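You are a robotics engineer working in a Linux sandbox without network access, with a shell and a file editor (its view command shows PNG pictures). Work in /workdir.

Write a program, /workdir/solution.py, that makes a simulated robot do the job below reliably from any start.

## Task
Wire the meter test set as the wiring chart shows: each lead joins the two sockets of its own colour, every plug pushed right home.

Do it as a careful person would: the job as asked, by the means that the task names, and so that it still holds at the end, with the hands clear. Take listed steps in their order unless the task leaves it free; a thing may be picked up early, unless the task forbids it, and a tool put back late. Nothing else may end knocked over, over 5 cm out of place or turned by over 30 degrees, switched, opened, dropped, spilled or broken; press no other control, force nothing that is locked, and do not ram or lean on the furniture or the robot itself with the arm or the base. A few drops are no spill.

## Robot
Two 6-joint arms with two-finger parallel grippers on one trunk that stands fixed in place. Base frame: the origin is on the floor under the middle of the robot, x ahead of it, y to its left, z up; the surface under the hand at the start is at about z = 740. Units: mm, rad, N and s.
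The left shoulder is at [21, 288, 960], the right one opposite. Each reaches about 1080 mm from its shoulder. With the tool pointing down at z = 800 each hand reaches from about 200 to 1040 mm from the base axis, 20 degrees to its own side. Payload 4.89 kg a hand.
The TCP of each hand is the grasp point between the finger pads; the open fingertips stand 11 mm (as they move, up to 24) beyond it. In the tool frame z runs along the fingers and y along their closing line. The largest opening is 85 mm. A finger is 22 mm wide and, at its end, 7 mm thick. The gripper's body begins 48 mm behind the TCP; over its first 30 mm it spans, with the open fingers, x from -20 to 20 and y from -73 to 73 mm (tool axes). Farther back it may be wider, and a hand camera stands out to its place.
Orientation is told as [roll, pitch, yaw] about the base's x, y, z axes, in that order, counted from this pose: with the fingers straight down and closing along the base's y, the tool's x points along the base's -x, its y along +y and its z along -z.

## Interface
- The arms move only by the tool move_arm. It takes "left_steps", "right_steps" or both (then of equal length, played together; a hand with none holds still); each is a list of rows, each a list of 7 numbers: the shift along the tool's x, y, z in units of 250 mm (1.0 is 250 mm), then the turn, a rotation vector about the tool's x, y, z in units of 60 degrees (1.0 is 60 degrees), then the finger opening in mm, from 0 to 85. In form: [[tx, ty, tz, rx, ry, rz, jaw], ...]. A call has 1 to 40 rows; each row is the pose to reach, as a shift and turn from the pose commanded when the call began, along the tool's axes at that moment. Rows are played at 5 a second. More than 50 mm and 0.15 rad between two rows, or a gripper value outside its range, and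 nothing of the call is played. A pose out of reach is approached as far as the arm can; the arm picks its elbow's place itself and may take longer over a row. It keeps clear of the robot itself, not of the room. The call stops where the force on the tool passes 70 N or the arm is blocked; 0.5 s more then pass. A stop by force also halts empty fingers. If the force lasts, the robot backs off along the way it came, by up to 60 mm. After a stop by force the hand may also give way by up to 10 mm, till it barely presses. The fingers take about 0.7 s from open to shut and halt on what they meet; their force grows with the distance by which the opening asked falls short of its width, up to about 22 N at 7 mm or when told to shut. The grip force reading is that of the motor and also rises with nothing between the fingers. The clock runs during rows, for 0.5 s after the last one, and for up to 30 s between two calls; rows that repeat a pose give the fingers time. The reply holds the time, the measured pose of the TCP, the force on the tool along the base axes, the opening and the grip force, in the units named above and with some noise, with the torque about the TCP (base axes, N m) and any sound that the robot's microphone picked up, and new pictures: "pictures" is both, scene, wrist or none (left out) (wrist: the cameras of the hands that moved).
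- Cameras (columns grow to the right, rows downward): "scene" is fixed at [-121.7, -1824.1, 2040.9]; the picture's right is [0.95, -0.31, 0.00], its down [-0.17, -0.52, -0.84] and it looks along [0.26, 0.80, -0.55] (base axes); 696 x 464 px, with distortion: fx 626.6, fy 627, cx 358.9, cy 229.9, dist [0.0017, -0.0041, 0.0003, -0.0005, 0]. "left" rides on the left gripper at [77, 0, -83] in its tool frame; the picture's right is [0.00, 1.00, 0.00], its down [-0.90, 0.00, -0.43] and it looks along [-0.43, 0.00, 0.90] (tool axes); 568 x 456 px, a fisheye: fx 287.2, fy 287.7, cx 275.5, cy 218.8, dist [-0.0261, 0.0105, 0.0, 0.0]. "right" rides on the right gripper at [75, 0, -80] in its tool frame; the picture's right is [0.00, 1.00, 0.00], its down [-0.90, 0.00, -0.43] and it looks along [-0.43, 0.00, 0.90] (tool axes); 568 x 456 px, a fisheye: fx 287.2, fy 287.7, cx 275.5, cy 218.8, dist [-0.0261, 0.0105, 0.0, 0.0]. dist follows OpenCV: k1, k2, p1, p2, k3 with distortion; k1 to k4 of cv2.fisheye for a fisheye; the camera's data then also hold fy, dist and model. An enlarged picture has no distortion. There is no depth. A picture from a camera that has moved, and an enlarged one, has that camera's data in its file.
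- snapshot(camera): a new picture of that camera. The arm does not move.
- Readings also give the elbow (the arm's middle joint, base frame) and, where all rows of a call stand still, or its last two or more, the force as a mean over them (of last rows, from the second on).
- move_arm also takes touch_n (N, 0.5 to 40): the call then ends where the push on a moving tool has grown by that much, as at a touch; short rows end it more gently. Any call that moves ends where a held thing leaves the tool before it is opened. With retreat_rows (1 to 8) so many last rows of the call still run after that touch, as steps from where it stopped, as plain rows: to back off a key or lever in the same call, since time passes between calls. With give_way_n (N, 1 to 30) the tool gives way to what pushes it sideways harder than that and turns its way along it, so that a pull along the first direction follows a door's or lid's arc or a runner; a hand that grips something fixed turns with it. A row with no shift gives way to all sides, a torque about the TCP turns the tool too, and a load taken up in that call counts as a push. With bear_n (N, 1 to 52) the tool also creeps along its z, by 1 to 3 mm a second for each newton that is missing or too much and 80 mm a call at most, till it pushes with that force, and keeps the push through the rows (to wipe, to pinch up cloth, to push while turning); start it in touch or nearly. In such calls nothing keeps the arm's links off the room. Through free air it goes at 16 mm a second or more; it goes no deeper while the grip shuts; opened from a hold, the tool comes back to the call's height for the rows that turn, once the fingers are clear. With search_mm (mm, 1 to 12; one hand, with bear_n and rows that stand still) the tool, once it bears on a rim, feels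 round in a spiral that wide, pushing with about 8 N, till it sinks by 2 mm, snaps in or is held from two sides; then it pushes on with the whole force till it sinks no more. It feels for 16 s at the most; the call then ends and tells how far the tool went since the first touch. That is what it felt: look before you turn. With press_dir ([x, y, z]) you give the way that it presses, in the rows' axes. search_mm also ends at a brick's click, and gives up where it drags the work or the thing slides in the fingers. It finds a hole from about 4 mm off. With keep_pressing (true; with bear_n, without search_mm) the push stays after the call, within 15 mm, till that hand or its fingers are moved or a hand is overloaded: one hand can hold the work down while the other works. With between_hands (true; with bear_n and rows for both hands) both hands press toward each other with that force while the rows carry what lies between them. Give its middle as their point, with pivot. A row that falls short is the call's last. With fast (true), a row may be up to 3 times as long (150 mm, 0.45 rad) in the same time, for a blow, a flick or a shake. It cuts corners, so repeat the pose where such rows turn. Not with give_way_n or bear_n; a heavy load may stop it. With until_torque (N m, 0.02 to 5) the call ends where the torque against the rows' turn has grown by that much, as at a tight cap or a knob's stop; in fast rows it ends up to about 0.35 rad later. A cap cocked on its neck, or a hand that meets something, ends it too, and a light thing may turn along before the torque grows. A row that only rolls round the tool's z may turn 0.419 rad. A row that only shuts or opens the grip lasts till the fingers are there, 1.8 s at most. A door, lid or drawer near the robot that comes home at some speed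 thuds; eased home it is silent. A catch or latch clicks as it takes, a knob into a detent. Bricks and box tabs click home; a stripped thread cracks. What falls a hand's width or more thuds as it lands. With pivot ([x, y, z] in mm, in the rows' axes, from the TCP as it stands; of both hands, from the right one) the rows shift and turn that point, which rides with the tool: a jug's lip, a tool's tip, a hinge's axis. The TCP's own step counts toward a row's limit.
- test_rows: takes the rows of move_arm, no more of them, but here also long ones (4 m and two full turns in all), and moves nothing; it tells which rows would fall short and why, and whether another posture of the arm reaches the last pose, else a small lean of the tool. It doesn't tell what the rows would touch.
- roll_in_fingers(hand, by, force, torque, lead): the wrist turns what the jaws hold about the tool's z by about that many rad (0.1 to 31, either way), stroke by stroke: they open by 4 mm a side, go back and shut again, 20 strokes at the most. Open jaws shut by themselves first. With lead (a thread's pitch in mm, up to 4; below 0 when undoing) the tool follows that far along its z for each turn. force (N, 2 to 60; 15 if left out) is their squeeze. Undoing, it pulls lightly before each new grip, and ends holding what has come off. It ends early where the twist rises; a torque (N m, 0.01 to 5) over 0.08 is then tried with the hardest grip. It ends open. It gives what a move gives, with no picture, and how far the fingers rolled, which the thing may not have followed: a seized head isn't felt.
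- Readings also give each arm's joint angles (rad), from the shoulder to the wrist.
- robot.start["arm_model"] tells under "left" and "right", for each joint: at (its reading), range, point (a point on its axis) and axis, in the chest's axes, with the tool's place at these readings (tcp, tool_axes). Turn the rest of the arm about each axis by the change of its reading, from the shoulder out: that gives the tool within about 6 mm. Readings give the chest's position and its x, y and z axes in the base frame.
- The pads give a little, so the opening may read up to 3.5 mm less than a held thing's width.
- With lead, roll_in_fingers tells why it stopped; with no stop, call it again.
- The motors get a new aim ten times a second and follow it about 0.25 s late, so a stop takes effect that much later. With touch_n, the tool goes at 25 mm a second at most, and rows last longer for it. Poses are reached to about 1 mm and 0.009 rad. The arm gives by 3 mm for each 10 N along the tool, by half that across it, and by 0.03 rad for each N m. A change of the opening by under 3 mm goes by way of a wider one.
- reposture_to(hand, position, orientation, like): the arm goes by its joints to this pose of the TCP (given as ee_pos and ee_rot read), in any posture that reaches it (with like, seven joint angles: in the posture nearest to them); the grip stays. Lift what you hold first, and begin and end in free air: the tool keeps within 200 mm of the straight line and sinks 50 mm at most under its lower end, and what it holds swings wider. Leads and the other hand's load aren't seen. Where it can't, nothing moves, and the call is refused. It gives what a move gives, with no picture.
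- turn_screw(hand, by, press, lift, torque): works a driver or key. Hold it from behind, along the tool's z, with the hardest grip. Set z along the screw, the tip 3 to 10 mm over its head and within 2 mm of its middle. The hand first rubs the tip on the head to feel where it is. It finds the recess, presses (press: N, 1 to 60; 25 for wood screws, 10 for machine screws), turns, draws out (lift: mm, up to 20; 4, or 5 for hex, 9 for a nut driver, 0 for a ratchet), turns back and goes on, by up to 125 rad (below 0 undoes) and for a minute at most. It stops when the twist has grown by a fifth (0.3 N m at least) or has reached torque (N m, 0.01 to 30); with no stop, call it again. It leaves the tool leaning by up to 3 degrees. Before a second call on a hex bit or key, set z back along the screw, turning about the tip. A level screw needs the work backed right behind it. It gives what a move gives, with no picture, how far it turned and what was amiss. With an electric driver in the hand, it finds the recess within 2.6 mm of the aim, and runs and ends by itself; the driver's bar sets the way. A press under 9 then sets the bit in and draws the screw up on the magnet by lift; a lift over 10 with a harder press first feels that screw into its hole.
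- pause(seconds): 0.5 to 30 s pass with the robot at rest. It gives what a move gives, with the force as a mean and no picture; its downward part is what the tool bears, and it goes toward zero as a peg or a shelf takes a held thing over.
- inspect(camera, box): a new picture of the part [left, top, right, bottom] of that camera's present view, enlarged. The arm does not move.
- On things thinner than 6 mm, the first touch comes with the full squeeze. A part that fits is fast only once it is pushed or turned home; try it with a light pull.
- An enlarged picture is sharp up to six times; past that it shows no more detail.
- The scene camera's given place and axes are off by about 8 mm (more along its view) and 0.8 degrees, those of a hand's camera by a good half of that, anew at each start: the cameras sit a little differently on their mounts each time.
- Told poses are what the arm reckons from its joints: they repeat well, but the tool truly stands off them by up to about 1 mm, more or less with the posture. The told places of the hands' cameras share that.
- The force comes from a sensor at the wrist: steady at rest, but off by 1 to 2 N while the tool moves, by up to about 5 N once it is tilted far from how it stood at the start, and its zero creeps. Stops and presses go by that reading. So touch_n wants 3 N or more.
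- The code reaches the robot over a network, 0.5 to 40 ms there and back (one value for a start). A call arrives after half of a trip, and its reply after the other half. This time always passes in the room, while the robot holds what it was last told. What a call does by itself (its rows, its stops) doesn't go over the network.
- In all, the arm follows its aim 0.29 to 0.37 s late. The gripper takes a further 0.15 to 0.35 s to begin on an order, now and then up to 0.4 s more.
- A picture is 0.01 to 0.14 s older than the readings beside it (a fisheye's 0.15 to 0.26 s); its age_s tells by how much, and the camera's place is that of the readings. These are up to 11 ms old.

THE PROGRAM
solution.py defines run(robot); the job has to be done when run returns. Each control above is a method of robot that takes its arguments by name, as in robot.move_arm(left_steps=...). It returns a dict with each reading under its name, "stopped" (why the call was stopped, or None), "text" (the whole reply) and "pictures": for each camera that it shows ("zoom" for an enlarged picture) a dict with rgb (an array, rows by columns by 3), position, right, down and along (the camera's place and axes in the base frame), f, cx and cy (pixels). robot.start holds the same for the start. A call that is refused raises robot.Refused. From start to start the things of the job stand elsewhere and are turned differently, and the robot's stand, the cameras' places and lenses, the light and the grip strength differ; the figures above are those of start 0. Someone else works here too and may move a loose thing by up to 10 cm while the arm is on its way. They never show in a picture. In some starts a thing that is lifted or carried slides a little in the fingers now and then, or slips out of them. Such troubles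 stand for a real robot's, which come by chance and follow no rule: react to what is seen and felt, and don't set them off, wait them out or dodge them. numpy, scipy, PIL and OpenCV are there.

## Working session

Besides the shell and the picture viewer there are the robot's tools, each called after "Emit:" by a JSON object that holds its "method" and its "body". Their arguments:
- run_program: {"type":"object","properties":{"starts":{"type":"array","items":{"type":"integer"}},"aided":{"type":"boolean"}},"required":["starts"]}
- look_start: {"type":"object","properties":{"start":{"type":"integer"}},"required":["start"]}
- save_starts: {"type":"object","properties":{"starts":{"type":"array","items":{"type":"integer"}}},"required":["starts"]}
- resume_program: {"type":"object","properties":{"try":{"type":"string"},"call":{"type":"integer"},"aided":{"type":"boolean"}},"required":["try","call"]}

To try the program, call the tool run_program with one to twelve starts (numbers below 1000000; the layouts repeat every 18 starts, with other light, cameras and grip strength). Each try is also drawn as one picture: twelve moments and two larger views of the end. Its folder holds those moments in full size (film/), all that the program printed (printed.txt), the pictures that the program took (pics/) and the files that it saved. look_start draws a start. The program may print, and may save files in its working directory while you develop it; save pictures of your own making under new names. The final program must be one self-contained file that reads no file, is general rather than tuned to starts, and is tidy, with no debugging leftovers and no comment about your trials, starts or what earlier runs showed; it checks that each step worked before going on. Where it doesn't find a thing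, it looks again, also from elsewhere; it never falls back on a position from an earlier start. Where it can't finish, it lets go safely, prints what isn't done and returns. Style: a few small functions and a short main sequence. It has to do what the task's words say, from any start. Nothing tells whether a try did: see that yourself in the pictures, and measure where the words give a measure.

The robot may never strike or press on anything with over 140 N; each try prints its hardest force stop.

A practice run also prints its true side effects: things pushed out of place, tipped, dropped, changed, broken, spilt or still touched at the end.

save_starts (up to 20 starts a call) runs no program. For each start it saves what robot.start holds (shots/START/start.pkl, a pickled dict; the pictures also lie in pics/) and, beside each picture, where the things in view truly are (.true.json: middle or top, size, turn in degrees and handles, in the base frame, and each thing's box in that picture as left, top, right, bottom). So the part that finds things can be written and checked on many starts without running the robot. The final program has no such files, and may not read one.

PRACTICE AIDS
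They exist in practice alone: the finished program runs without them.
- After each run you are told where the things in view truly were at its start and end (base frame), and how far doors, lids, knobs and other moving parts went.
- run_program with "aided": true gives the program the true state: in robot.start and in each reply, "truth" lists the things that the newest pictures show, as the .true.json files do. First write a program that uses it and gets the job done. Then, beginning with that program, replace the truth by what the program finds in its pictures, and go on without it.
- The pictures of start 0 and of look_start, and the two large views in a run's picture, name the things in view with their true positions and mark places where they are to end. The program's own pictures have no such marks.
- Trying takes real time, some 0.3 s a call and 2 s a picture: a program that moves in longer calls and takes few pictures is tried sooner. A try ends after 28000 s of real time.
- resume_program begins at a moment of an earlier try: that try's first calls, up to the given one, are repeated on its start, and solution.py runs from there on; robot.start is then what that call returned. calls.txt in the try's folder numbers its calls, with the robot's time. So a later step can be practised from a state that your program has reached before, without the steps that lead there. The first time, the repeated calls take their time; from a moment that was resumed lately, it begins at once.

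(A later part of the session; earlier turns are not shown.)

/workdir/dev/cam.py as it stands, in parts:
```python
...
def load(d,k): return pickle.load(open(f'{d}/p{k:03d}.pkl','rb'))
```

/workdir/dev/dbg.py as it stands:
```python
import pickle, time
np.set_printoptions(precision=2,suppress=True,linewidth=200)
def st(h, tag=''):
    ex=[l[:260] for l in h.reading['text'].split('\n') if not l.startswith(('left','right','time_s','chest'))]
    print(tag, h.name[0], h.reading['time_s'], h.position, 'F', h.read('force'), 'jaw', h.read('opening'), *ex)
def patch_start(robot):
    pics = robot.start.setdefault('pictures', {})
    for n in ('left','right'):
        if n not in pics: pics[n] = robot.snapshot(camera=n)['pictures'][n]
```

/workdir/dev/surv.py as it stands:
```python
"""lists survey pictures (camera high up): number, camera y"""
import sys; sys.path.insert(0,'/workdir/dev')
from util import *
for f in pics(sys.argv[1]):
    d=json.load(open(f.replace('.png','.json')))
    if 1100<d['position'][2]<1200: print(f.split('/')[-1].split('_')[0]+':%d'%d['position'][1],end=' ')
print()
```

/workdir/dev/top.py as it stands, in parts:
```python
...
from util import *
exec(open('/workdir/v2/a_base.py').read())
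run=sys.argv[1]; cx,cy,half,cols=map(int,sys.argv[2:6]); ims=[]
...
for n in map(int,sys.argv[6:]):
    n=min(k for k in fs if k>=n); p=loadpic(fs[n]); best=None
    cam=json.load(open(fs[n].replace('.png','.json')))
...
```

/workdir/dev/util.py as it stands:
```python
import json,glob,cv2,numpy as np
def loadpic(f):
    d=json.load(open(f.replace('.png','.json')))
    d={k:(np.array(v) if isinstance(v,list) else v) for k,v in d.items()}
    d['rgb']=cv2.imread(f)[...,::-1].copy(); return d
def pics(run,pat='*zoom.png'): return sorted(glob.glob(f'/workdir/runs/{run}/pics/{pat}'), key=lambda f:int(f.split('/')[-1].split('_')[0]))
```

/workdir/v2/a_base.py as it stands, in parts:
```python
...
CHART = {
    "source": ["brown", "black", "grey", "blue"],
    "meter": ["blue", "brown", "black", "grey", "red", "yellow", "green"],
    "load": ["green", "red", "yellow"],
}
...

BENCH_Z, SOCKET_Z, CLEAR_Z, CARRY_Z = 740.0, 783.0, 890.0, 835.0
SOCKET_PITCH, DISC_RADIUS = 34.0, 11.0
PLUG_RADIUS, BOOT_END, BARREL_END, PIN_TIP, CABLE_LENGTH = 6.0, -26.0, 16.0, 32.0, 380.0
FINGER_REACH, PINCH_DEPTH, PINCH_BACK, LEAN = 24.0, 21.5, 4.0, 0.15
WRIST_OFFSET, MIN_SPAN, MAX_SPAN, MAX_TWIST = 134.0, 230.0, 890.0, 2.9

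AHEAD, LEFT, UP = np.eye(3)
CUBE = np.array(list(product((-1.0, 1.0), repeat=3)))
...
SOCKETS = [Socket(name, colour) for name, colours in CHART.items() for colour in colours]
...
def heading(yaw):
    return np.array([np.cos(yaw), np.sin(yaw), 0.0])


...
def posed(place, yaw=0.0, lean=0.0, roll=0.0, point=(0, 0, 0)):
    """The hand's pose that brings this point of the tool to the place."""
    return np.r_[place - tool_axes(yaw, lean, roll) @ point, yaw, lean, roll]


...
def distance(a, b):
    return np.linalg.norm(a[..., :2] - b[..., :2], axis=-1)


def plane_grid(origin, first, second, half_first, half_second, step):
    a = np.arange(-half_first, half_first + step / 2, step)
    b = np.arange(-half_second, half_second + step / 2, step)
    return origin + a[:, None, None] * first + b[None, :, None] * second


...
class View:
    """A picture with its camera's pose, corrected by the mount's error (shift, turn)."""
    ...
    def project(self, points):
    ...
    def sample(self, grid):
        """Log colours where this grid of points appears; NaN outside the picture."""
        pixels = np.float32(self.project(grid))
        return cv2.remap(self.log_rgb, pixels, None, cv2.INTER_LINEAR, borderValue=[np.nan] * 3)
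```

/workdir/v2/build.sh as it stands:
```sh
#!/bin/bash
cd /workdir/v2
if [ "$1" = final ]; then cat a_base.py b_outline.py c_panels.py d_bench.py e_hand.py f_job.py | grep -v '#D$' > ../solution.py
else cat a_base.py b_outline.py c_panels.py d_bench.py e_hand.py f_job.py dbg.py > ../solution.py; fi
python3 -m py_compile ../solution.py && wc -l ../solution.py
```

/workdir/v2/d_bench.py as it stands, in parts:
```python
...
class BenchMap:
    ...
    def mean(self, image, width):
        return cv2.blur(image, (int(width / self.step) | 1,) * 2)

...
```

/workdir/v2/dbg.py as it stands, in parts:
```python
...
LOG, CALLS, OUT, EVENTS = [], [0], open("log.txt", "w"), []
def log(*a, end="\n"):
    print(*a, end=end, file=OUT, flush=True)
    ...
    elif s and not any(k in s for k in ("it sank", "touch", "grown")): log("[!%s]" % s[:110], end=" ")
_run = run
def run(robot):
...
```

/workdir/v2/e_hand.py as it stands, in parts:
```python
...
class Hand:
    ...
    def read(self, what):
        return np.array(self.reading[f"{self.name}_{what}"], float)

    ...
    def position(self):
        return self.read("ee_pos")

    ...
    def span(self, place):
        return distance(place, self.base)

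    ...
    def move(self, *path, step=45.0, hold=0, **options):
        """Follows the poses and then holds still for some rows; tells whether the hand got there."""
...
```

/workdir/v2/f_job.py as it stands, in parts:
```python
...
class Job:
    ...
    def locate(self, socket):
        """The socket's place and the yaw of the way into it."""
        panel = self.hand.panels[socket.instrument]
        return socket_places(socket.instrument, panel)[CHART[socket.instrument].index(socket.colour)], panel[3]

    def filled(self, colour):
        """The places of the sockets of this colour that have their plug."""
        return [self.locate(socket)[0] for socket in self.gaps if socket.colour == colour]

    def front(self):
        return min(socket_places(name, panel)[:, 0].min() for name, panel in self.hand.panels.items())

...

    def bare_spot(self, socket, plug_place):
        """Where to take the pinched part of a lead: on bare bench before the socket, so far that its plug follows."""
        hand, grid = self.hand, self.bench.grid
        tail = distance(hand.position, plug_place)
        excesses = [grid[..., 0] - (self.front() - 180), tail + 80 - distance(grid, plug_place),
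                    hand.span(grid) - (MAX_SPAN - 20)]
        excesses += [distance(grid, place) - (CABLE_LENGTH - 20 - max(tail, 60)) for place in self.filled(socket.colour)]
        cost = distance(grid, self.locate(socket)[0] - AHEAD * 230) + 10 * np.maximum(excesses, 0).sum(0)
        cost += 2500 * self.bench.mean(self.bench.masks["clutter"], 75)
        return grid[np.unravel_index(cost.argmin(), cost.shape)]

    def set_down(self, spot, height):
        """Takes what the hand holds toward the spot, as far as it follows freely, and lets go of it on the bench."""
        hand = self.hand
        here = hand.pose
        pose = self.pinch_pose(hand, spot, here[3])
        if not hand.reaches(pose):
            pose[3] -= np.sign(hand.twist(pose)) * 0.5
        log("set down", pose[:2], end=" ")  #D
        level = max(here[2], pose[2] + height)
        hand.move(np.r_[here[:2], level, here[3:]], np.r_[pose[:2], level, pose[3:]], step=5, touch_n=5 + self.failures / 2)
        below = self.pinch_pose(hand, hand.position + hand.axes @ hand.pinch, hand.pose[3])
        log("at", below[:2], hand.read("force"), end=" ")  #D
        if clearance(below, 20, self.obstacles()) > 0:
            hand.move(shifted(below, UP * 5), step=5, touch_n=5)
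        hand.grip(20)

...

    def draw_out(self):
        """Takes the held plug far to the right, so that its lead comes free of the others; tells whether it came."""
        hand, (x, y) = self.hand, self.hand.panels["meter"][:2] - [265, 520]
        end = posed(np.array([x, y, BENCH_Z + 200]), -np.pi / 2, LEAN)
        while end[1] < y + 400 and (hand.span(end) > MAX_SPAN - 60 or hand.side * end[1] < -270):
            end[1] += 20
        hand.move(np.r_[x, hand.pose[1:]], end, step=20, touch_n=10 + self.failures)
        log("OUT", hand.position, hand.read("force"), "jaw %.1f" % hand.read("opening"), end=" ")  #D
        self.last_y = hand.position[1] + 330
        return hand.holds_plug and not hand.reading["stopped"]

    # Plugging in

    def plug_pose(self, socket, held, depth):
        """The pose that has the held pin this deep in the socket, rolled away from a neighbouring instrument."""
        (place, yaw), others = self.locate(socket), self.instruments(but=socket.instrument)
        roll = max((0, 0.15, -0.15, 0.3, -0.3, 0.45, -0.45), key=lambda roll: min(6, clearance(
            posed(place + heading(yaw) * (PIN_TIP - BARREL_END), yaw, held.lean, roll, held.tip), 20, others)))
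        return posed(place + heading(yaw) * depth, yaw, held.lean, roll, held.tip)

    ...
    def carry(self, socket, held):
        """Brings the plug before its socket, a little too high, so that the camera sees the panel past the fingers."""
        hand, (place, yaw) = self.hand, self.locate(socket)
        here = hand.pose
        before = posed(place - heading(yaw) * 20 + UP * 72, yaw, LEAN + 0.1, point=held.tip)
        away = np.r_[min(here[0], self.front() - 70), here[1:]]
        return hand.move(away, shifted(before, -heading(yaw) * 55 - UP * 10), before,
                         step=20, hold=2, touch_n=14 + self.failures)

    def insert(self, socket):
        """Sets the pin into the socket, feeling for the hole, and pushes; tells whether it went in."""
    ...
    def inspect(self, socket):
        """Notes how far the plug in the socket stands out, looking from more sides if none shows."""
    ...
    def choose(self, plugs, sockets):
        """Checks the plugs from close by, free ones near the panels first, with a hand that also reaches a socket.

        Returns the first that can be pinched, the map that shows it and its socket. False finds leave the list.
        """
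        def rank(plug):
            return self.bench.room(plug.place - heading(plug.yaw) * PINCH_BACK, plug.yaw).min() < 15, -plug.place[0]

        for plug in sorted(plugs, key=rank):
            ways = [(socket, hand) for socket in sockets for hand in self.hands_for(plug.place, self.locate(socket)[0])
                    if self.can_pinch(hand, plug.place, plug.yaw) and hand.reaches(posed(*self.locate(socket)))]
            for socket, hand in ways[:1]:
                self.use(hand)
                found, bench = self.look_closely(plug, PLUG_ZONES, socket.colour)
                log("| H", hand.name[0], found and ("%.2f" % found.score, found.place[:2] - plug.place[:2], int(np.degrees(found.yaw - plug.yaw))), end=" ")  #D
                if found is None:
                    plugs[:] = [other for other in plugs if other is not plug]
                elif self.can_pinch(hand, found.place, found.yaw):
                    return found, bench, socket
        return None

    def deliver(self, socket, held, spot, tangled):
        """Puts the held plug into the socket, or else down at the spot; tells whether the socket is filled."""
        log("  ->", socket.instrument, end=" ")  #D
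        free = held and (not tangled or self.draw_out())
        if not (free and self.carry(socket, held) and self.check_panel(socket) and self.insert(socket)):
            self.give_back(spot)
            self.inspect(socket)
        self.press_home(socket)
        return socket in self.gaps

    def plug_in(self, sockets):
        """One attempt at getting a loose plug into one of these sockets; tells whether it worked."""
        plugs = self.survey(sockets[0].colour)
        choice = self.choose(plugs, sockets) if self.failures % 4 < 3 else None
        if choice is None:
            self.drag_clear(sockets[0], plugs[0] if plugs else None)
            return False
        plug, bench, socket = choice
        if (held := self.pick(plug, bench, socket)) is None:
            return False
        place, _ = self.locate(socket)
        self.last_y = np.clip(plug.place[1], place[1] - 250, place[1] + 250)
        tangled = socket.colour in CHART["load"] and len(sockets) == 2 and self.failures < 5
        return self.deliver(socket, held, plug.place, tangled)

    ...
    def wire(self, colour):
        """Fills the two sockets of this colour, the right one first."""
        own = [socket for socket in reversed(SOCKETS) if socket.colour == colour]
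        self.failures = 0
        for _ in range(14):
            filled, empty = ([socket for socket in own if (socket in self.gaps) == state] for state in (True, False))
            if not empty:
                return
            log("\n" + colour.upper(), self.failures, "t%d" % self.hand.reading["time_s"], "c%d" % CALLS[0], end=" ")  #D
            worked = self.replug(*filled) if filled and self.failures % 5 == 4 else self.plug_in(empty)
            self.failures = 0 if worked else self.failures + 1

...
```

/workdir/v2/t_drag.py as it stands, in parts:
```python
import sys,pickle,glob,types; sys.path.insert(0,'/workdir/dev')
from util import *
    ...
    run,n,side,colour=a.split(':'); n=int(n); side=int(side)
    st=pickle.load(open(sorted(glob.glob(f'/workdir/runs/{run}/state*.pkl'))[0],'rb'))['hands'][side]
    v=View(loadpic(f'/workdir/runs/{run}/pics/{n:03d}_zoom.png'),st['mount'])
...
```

View /workdir/runs/013_start16/film.png

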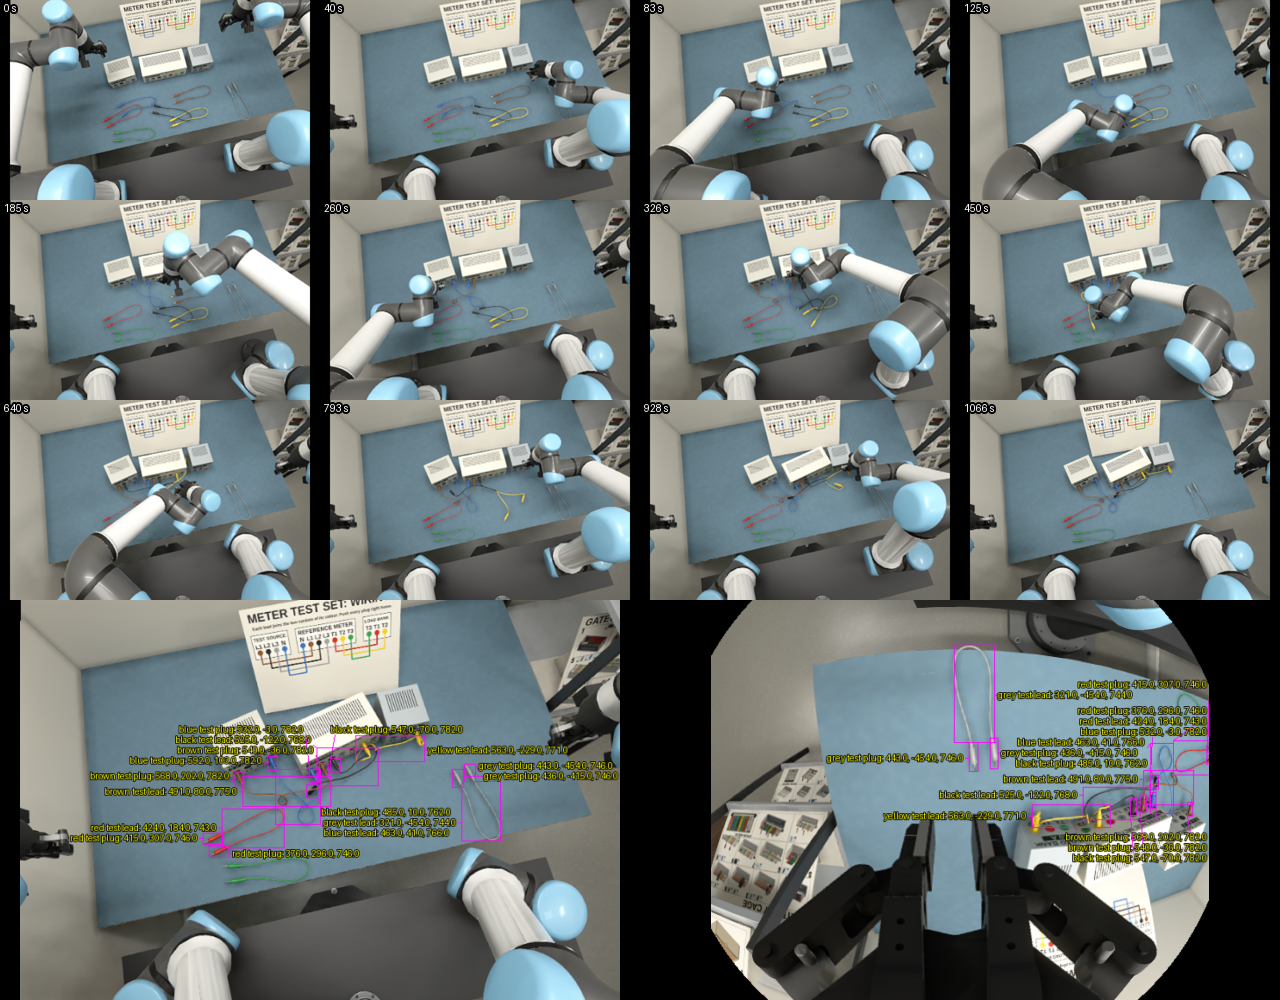

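```bash
cd /workdir; python3 dev/surv.py 013_start16; python3 dev/surv.py 012_start16 | cut -c1-200; ls runs/013_start16/pics | head -5; ls runs/013_start16/pics | wc -l; ls runs/013_start16/*.pkl
```

```text
381:-65 383:-65 385:-369 388:310 390:-64 392:228 395:-452 397:-66 399:250 402:-429 423:164 425:-92 427:-442 449:-151 451:-441 453:237 475:-250 477:-366 479:-15 482:314 491:-16 494:250 496:-429 560:-167 589:-210 591:-98 593:-448 595:231 
042:-65 046:264 073:224 091:222 117:96 120:-65 144:-105 170:-29 172:266 175:-413 199:33 218:33 221:310 224:-369 256:243 280:82 296:83 320:-64 342:-137 344:-429 346:250 348:-137 350:-16 353:-367 356:31
341_zoom.json
341_zoom.png
342_left.json
342_left.png
343_right.json
180
runs/013_start16/state124.pkl
runs/013_start16/state140.pkl
runs/013_start16/state206.pkl
runs/013_start16/state34.pkl
runs/013_start16/state36.pkl
runs/013_start16/state43.pkl
runs/013_start16/state50.pkl
runs/013_start16/state74.pkl
runs/013_start16/state99.pkl
```

```bash
cd /workdir; sed -i 's/n=min(k for k in fs if k>=n); p=loadpic(fs\[n\])/n=min(k for k in fs if k>=n); p=loadpic(fs[n])/' dev/top.py; python3 dev/top.py 013_start16 450 -90 190 3 381 425 449 475 491 560 && cp v/m.png v/m1.png; python3 dev/top.py 012_start16 470 40 150 3 170 199 218 256 280 296; python3 -c "
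import cv2,numpy as np
a=cv2.imread('/workdir/v/m.png');b=cv2.imread('/workdir/v/m1.png');cv2.imwrite('/workdir/v/m.png',np.vstack([a,b]))"
```

```text
(no output)
```

View /workdir/v/m.png

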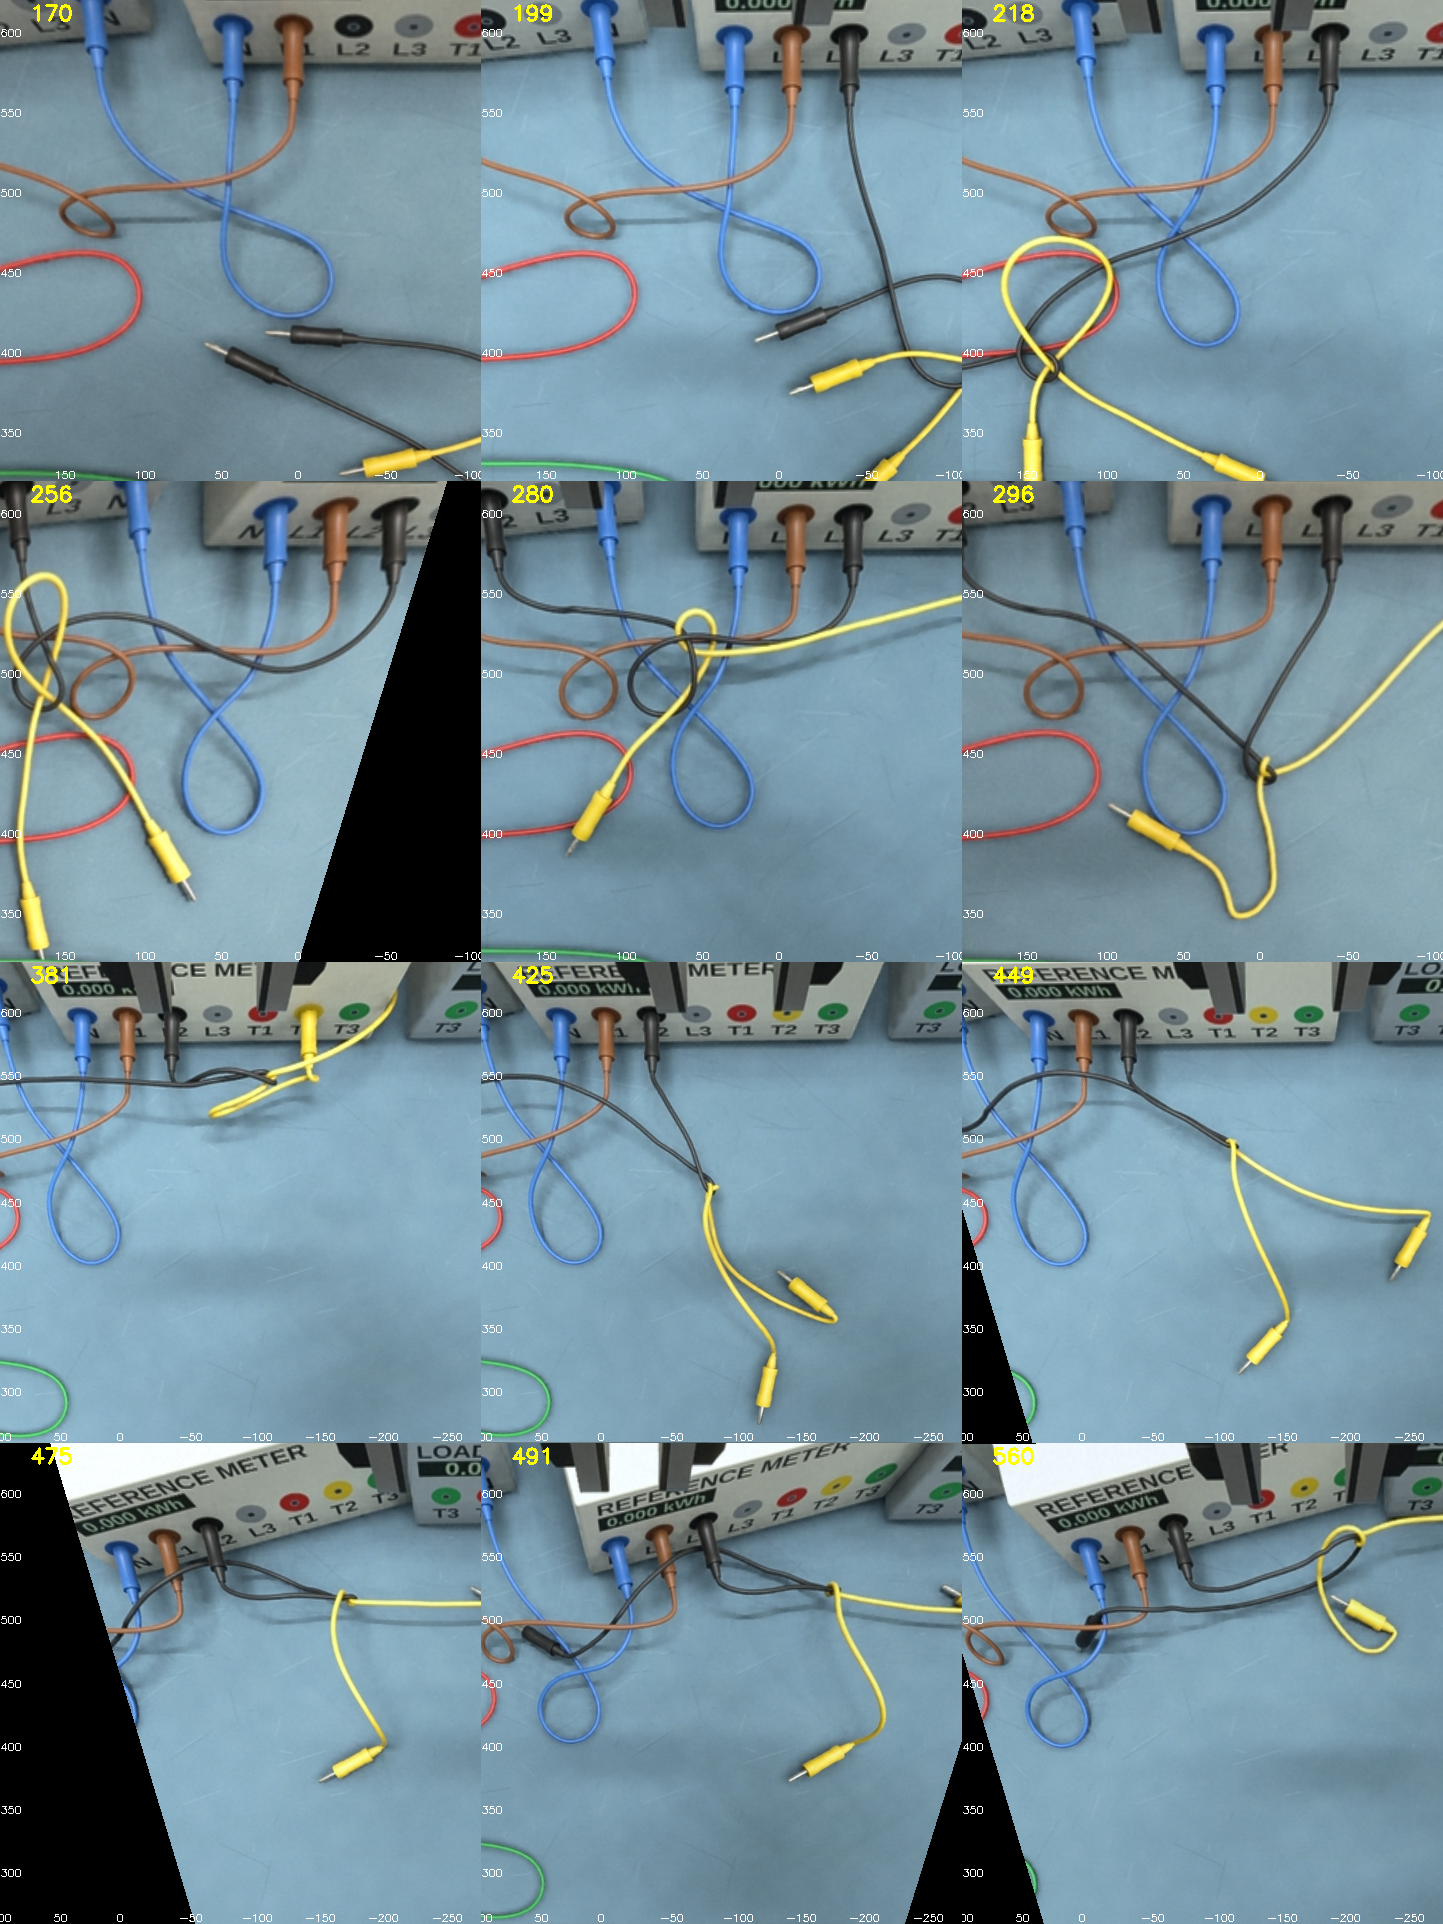

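```bash
cd /workdir; for r in runs/01[012]_*; do echo -n "$r "; python3 dev/surv.py $(basename $r) | cut -c1-60; done; ls shots/3/pics; python3 - <<'E'
import json
print(json.load(open('/workdir/shots/3/pics/000_left.json')))
E
sed -n 1,40p dev/util.py
```

```text
runs/010_start0 042:-58 069:-95 103:-35 128:-30 162:-23 187:-26 210:-63 213:
runs/010_start13 042:-56 069:-86 097:-32 099:272 103:-406 127:33 130:-56 133:
runs/010_start14 042:-58 069:-30 097:-26 121:-35 134:-35 138:-360 141:318 165
runs/010_start5 043:91 071:108 097:111 121:115 145:117 169:115 194:85 197:42
runs/011_start1 043:41 070:63 098:72 122:70 125:373 128:-307 148:69 171:216 
runs/011_start2 043:-64 070:-34 098:-29 122:-31 125:265 128:-414 147:-30 172
runs/011_start3 043:-65 070:-31 098:-27 122:-32 146:-31 171:-44 195:-65 198:
runs/011_start4 043:44 070:-9 098:72 100:375 104:-304 128:123 146:124 148:42
runs/011_start6 043:42 070:68 098:71 122:68 146:73 170:19 195:23 197:-307 20
runs/011_start7 043:-71 070:-59 098:-47 100:257 104:-422 128:-29 132:258 135
runs/011_start8 043:-61 070:-32 098:-27 122:-31 146:-30 171:-30 195:-65 198:
runs/011_start9 043:-17 070:19 097:19 121:21 145:23 169:0 194:-13 197:312 22
runs/012_start10 042:-59 046:269 073:217 099:224 101:-61 126:-31 136:-31 139:
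runs/012_start11 042:-65 046:263 073:318 099:285 101:-66 125:-31 149:-29 173:
runs/012_start12 042:-13 046:316 073:232 075:-13 080:-363 098:232 123:163 147
runs/012_start15 042:-65 046:265 073:296 107:285 109:-65 133:-30 157:-27 181:
runs/012_start16 042:-65 046:264 073:224 091:222 117:96 120:-65 144:-105 170:
runs/012_start17 042:-15 046:313 073:281 092:280 116:121 140:19 157:18 161:-3
runs/012_start4 042:45 046:374 073:269 099:283 101:376 103:46 128:-6 152:73 
runs/012_start9 042:-17 046:313 073:237 090:236 115:127 140:18 142:313 146:-
000_left.json
000_left.png
000_left.true.json
000_right.json
000_right.png
000_right.true.json
000_scene.json
000_scene.png
000_scene.true.json
{'position': [466.3, 139.5, 1123.4], 'right': [0.0014, 1.0, -0.0014], 'down': [0.9025, -0.0006, 0.4307], 'along': [0.4307, -0.0019, -0.9025], 'f': 287.2, 'cx': 275.5, 'cy': 218.8, 'fy': 287.7, 'dist': [-0.0261, 0.0105, 0.0, 0.0], 'model': 'fisheye', 'age_s': 0.201}
import json,glob,cv2,numpy as np
def loadpic(f):
    d=json.load(open(f.replace('.png','.json')))
    d={k:(np.array(v) if isinstance(v,list) else v) for k,v in d.items()}
    d['rgb']=cv2.imread(f)[...,::-1].copy(); return d
def pics(run,pat='*zoom.png'): return sorted(glob.glob(f'/workdir/runs/{run}/pics/{pat}'), key=lambda f:int(f.split('/')[-1].split('_')[0]))
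```

```bash
cd /workdir; cat > dev/init.py <<'E'
import sys,pickle,glob; sys.path.insert(0,'/workdir/dev')
from util import *
exec(open('/workdir/v2/a_base.py').read())
ims=[]
for s in map(int,sys.argv[1:]):
    run=sorted(glob.glob(f'/workdir/runs/01[012]_start{s}'))[-1]
    st=pickle.load(open(sorted(glob.glob(f'{run}/state*.pkl'),key=lambda f:int(f.split('state')[1][:-4]))[0],'rb'))
    m=st['hands'][0]['panels']['meter']
    g=plane_grid(np.array([m[0]-190,m[1]-30,744.]),-AHEAD,-LEFT,150,480,1.0)
    im=np.zeros((*g.shape[:2],3),np.uint8); bestd=np.full(g.shape[:2],1e9)
    for c in ('left','right'):
        v=View(loadpic(f'/workdir/shots/{s}/pics/000_{c}.png'),st['hands'][c=='right']['mount'])
        a=np.exp(v.sample(g))-20; d=np.linalg.norm(g-v.position,axis=-1); ok=~np.isnan(a[...,0])&(d<bestd)
        im[ok]=np.clip(a[ok],0,255)[...,::-1]; bestd[ok]=d[ok]
    for f in pics(run.split('/')[-1])[:14]:
        p=loadpic(f); n=int(f.split('/')[-1].split('_')[0])
        if 1100<p['position'][2]<1200 and n<50:
            a=np.exp(View(p,st['hands'][1]['mount']).sample(g))-20; ok=~np.isnan(a[...,0])&(np.abs(g[...,1]-p['position'][1])<230)
            im[ok]=np.clip(a[ok],0,255)[...,::-1]
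    cv2.putText(im,str(s),(5,25),0,0.8,(0,255,255),2); ims.append(im)
cv2.imwrite('/workdir/v/m.png',np.vstack([np.hstack(ims[i:i+2]) for i in range(0,len(ims),2)]))
E
python3 dev/init.py 0 1 2 3 4 5 6 7 8 9; cp v/m.png v/m1.png;  python3 dev/init.py 10 11 12 13 14 15 16 17
```

```text
(no output)
```

View /workdir/v/m1.png

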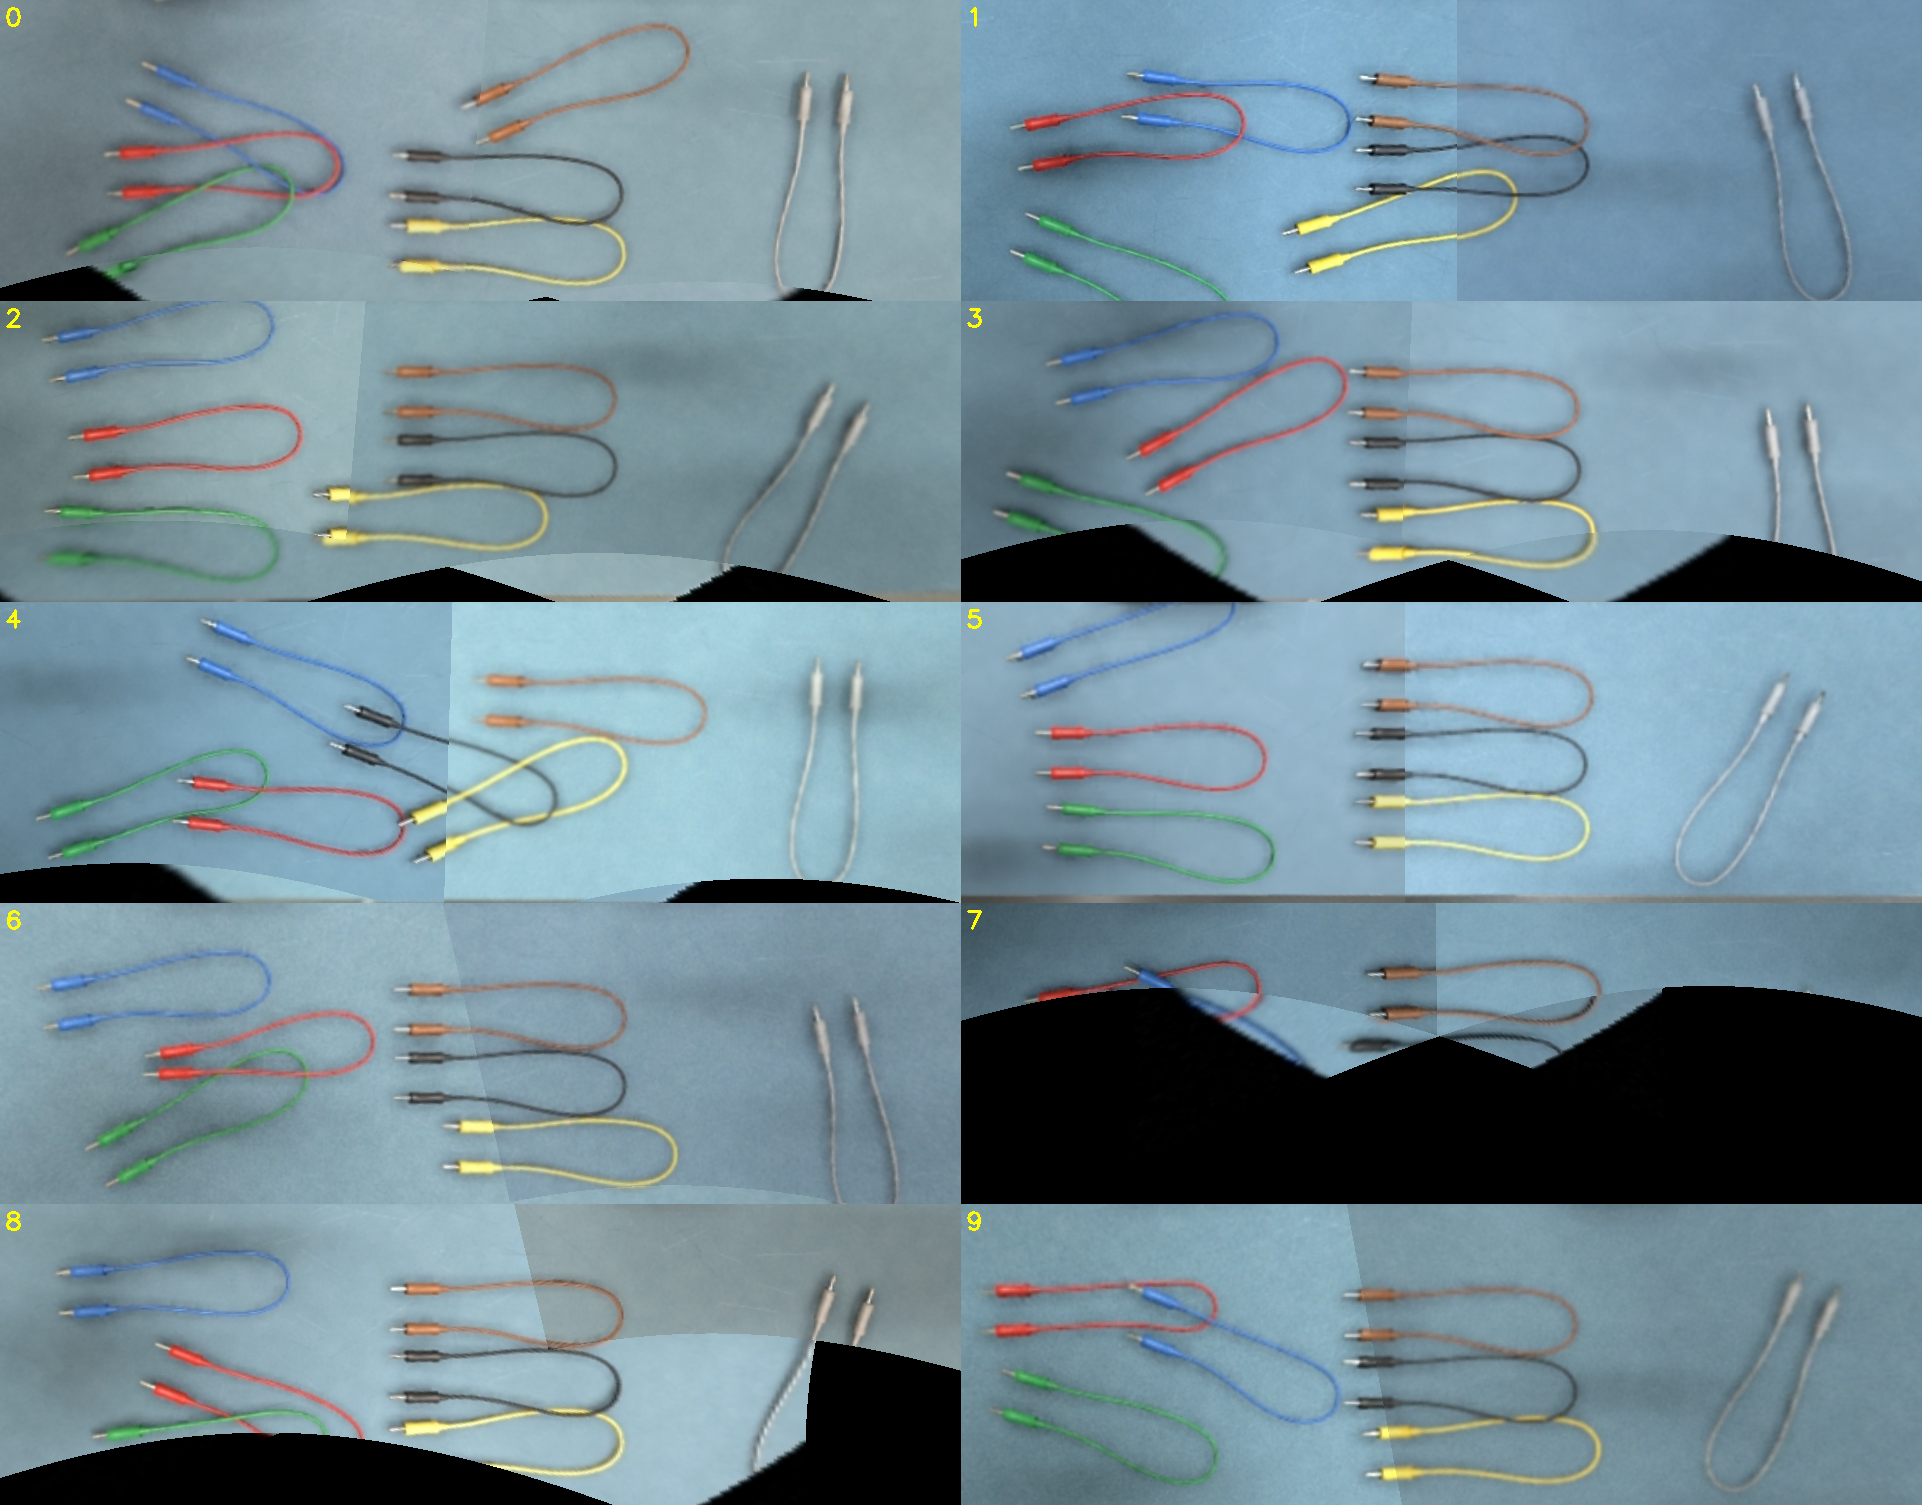

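View /workdir/v/m.png

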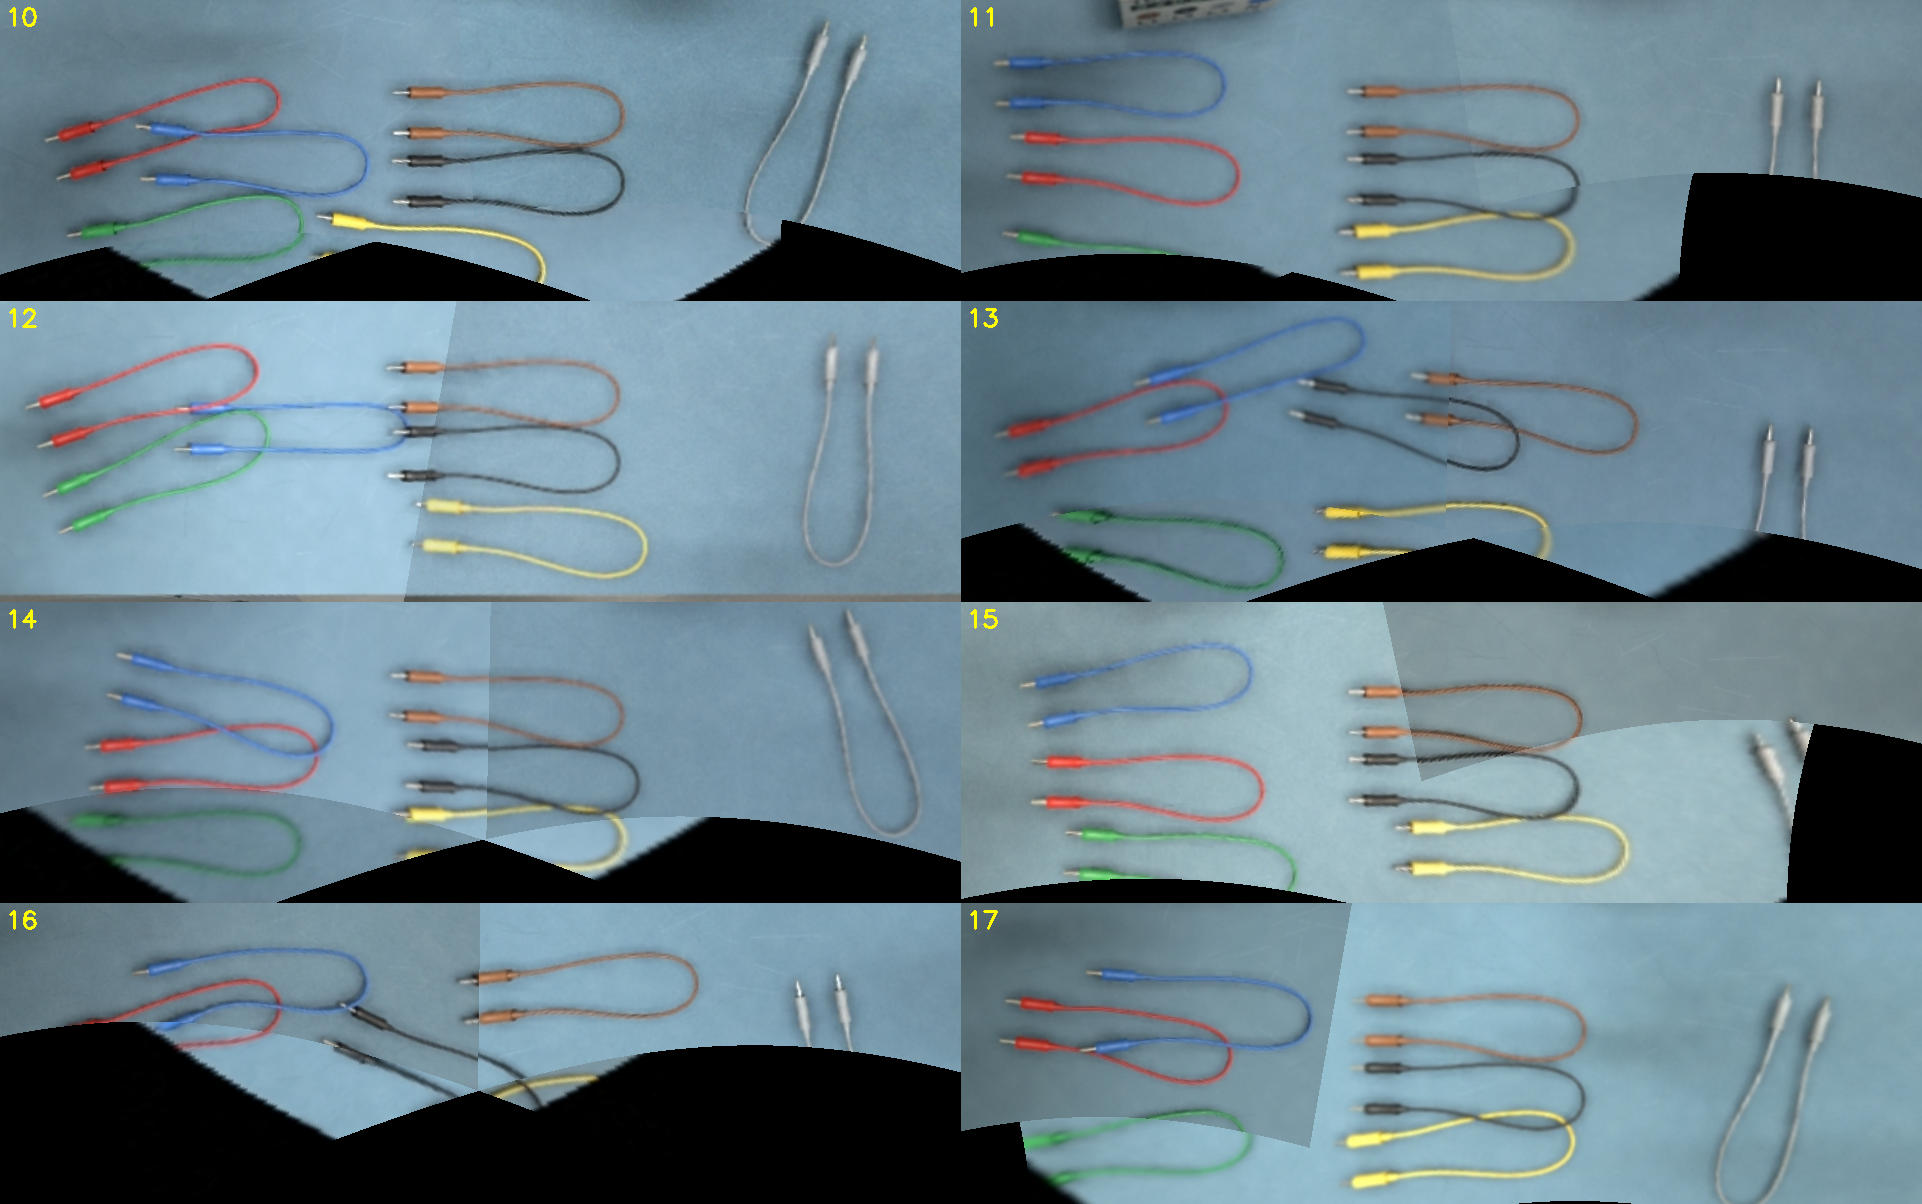

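```bash
cd /workdir/v2; python3 - <<'E'
s=open('f_job.py').read()
a=s.index('    def bare_spot('); b=s.index('    def set_down(')
s=s[:a]+'''    def bare_spot(self, socket, plug_place, reach=MAX_SPAN - 20):
        """Where to take the pinched part of a lead: on bare bench before the socket, so far that its plug follows."""
        hand, grid, masks = self.hand, self.bench.grid, self.bench.masks
        tail = distance(hand.position, plug_place)
        excesses = [grid[..., 0] - (self.front() - 180), tail + 80 - distance(grid, plug_place), hand.span(grid) - reach]
        excesses += [distance(grid, place) - (CABLE_LENGTH - 20 - max(tail, 60)) for place in self.filled(socket.colour)]
        cost = distance(grid, self.locate(socket)[0] - AHEAD * 230) + 10 * np.maximum(excesses, 0).sum(0)
        cost += 2500 * self.bench.mean(masks["clutter"] * (self.bench.mean(masks[socket.colour], 5) < 0.1), 75)
        return grid[np.unravel_index(cost.argmin(), cost.shape)]

'''+s[b:]
a=s.index('    def draw_out('); b=s.index('    # Plugging in')
s=s[:a]+'''    def lift_out(self, socket):
        """Lifts the held plug till its lead hangs free of the others, then brings the loose end over bare bench."""
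        hand, here = self.hand, self.hand.pose
        spot, yaw = self.bare_spot(socket, hand.position, HIGH_SPAN), self.locate(socket)[1]
        inward = (hand.base - here[:3]) * max(0, 1 - HIGH_SPAN / hand.span(here))
        top = np.r_[(here[:3] + inward)[:2], HIGH_Z, here[3:]]
        over = posed(np.r_[(spot + heading(yaw) * 45)[:2], HIGH_Z], yaw, LEAN)
        self.last_y = spot[1]
        ok = hand.move(top, step=20, touch_n=8 + self.failures / 2)
        log("TOP", hand.position, hand.read("force"), "jaw %.1f" % hand.read("opening"), "spot", spot[:2], end=" ")  #D
        WATCH(self)  #D
        ok = ok and hand.move(over, step=20, touch_n=8 + self.failures / 2)
        WATCH(self)  #D
        return ok and hand.holds_plug

'''+s[b:]
s=s.replace("free = held and (not tangled or self.draw_out())","free = held and (not tangled or self.lift_out(socket))")
s=s.replace('''tangled = socket.colour in CHART["load"] and len(sockets) == 2 and self.failures < 5''','''tangled = len(sockets) == 2 and self.failures < 7''')
s=s.replace("touch_n=14 + self.failures)","touch_n=11 + self.failures / 2)")
s=s.replace('''            ways = [(socket, hand) for socket in sockets for hand''','''            nearest = sorted(sockets, key=lambda socket: socket.instrument != "meter")
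            ways = [(socket, hand) for socket in nearest for hand''')
s=s.replace("own = [socket for socket in reversed(SOCKETS) if","own = [socket for socket in SOCKETS if")
open('f_job.py','w').write(s)
s=open('a_base.py').read()
s=s.replace("BENCH_Z, SOCKET_Z, CLEAR_Z, CARRY_Z = 740.0, 783.0, 890.0, 835.0","BENCH_Z, SOCKET_Z, CARRY_Z, CLEAR_Z, HIGH_Z = 740.0, 783.0, 835.0, 890.0, 1220.0")
s=s.replace("WRIST_OFFSET, MIN_SPAN, MAX_SPAN, MAX_TWIST = 134.0, 230.0, 890.0, 2.9","WRIST_OFFSET, MIN_SPAN, HIGH_SPAN, MAX_SPAN, MAX_TWIST = 134.0, 230.0, 660.0, 890.0, 2.9")
open('a_base.py','w').write(s)
s=open('dbg.py').read()
s=s.replace("_run = run","""def WATCH(job):
    h = job.hand; other = [o for o in job.hands if o is not h][0]
    pic = h.robot.start["pictures"]["scene"]; v = View(pic)
    px = v.project(np.r_[h.position[:2], 960] + CUBE * [170, 200, 290])
    lo = np.clip(px.min(0), 0, [650, 420]); hi = np.clip(px.max(0), lo + 40, [696, 464])
    z = h.robot.inspect(camera="scene", box=[int(a) for a in (*lo, *hi)])["pictures"]["zoom"]["rgb"]
    cv2.imwrite("watch%03d.png" % CALLS[0], z[..., ::-1])
_run = run""")
open('dbg.py','w').write(s)
E
./build.sh; python3 - <<'E'
import pickle,numpy as np
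s=pickle.load(open('/workdir/shots/16/start.pkl','rb'))
print(s['arm_model']['left'], s['chest position'], list(s['pictures']), s['pictures']['scene']['position'])
E
```

```text
1019 ../solution.py
{'at': [0.07034, 0.21799, 0.0, 1.54444, 1.76418, 1.57027, 0.07069], 'range': [[-2.96706, 2.96706], [-1.65806, 1.95477], [0.0, 0.0], [0.03491, 2.86234], [-1.15192, 4.76475], [-2.96706, 2.96706], [-3.05433, 3.05433]], 'point': [[60.0, 420.0, 0.0], [50.3, 282.3, 0.0], [50.3, 282.3, 0.0], [151.2, 406.6, 414.9], [535.1, 379.5, 340.3], [526.1, 252.8, 340.3], [626.1, 245.7, 240.5]], 'axis': [[0.0, 0.0, -1.0], [0.0703, 0.9975, 0.0], [0.0, 0.0, 0.0], [0.0703, 0.9975, 0.0], [-0.0703, -0.9975, 0.0], [0.9975, -0.0703, 0.0019], [-0.0018, 0.0007, 1.0]], 'slides': [False, False, False, False, False, False, False], 'tcp': [626.3, 245.6, 98.5], 'tool_axes': [[-1.0, -0.0003, -0.0018], [-0.0003, 1.0, -0.0007], [0.0018, -0.0007, -1.0]]} [0.0, -0.1, 960.0] ['scene', 'right', 'left'] [ 183.1   18.7 1801.6]
```

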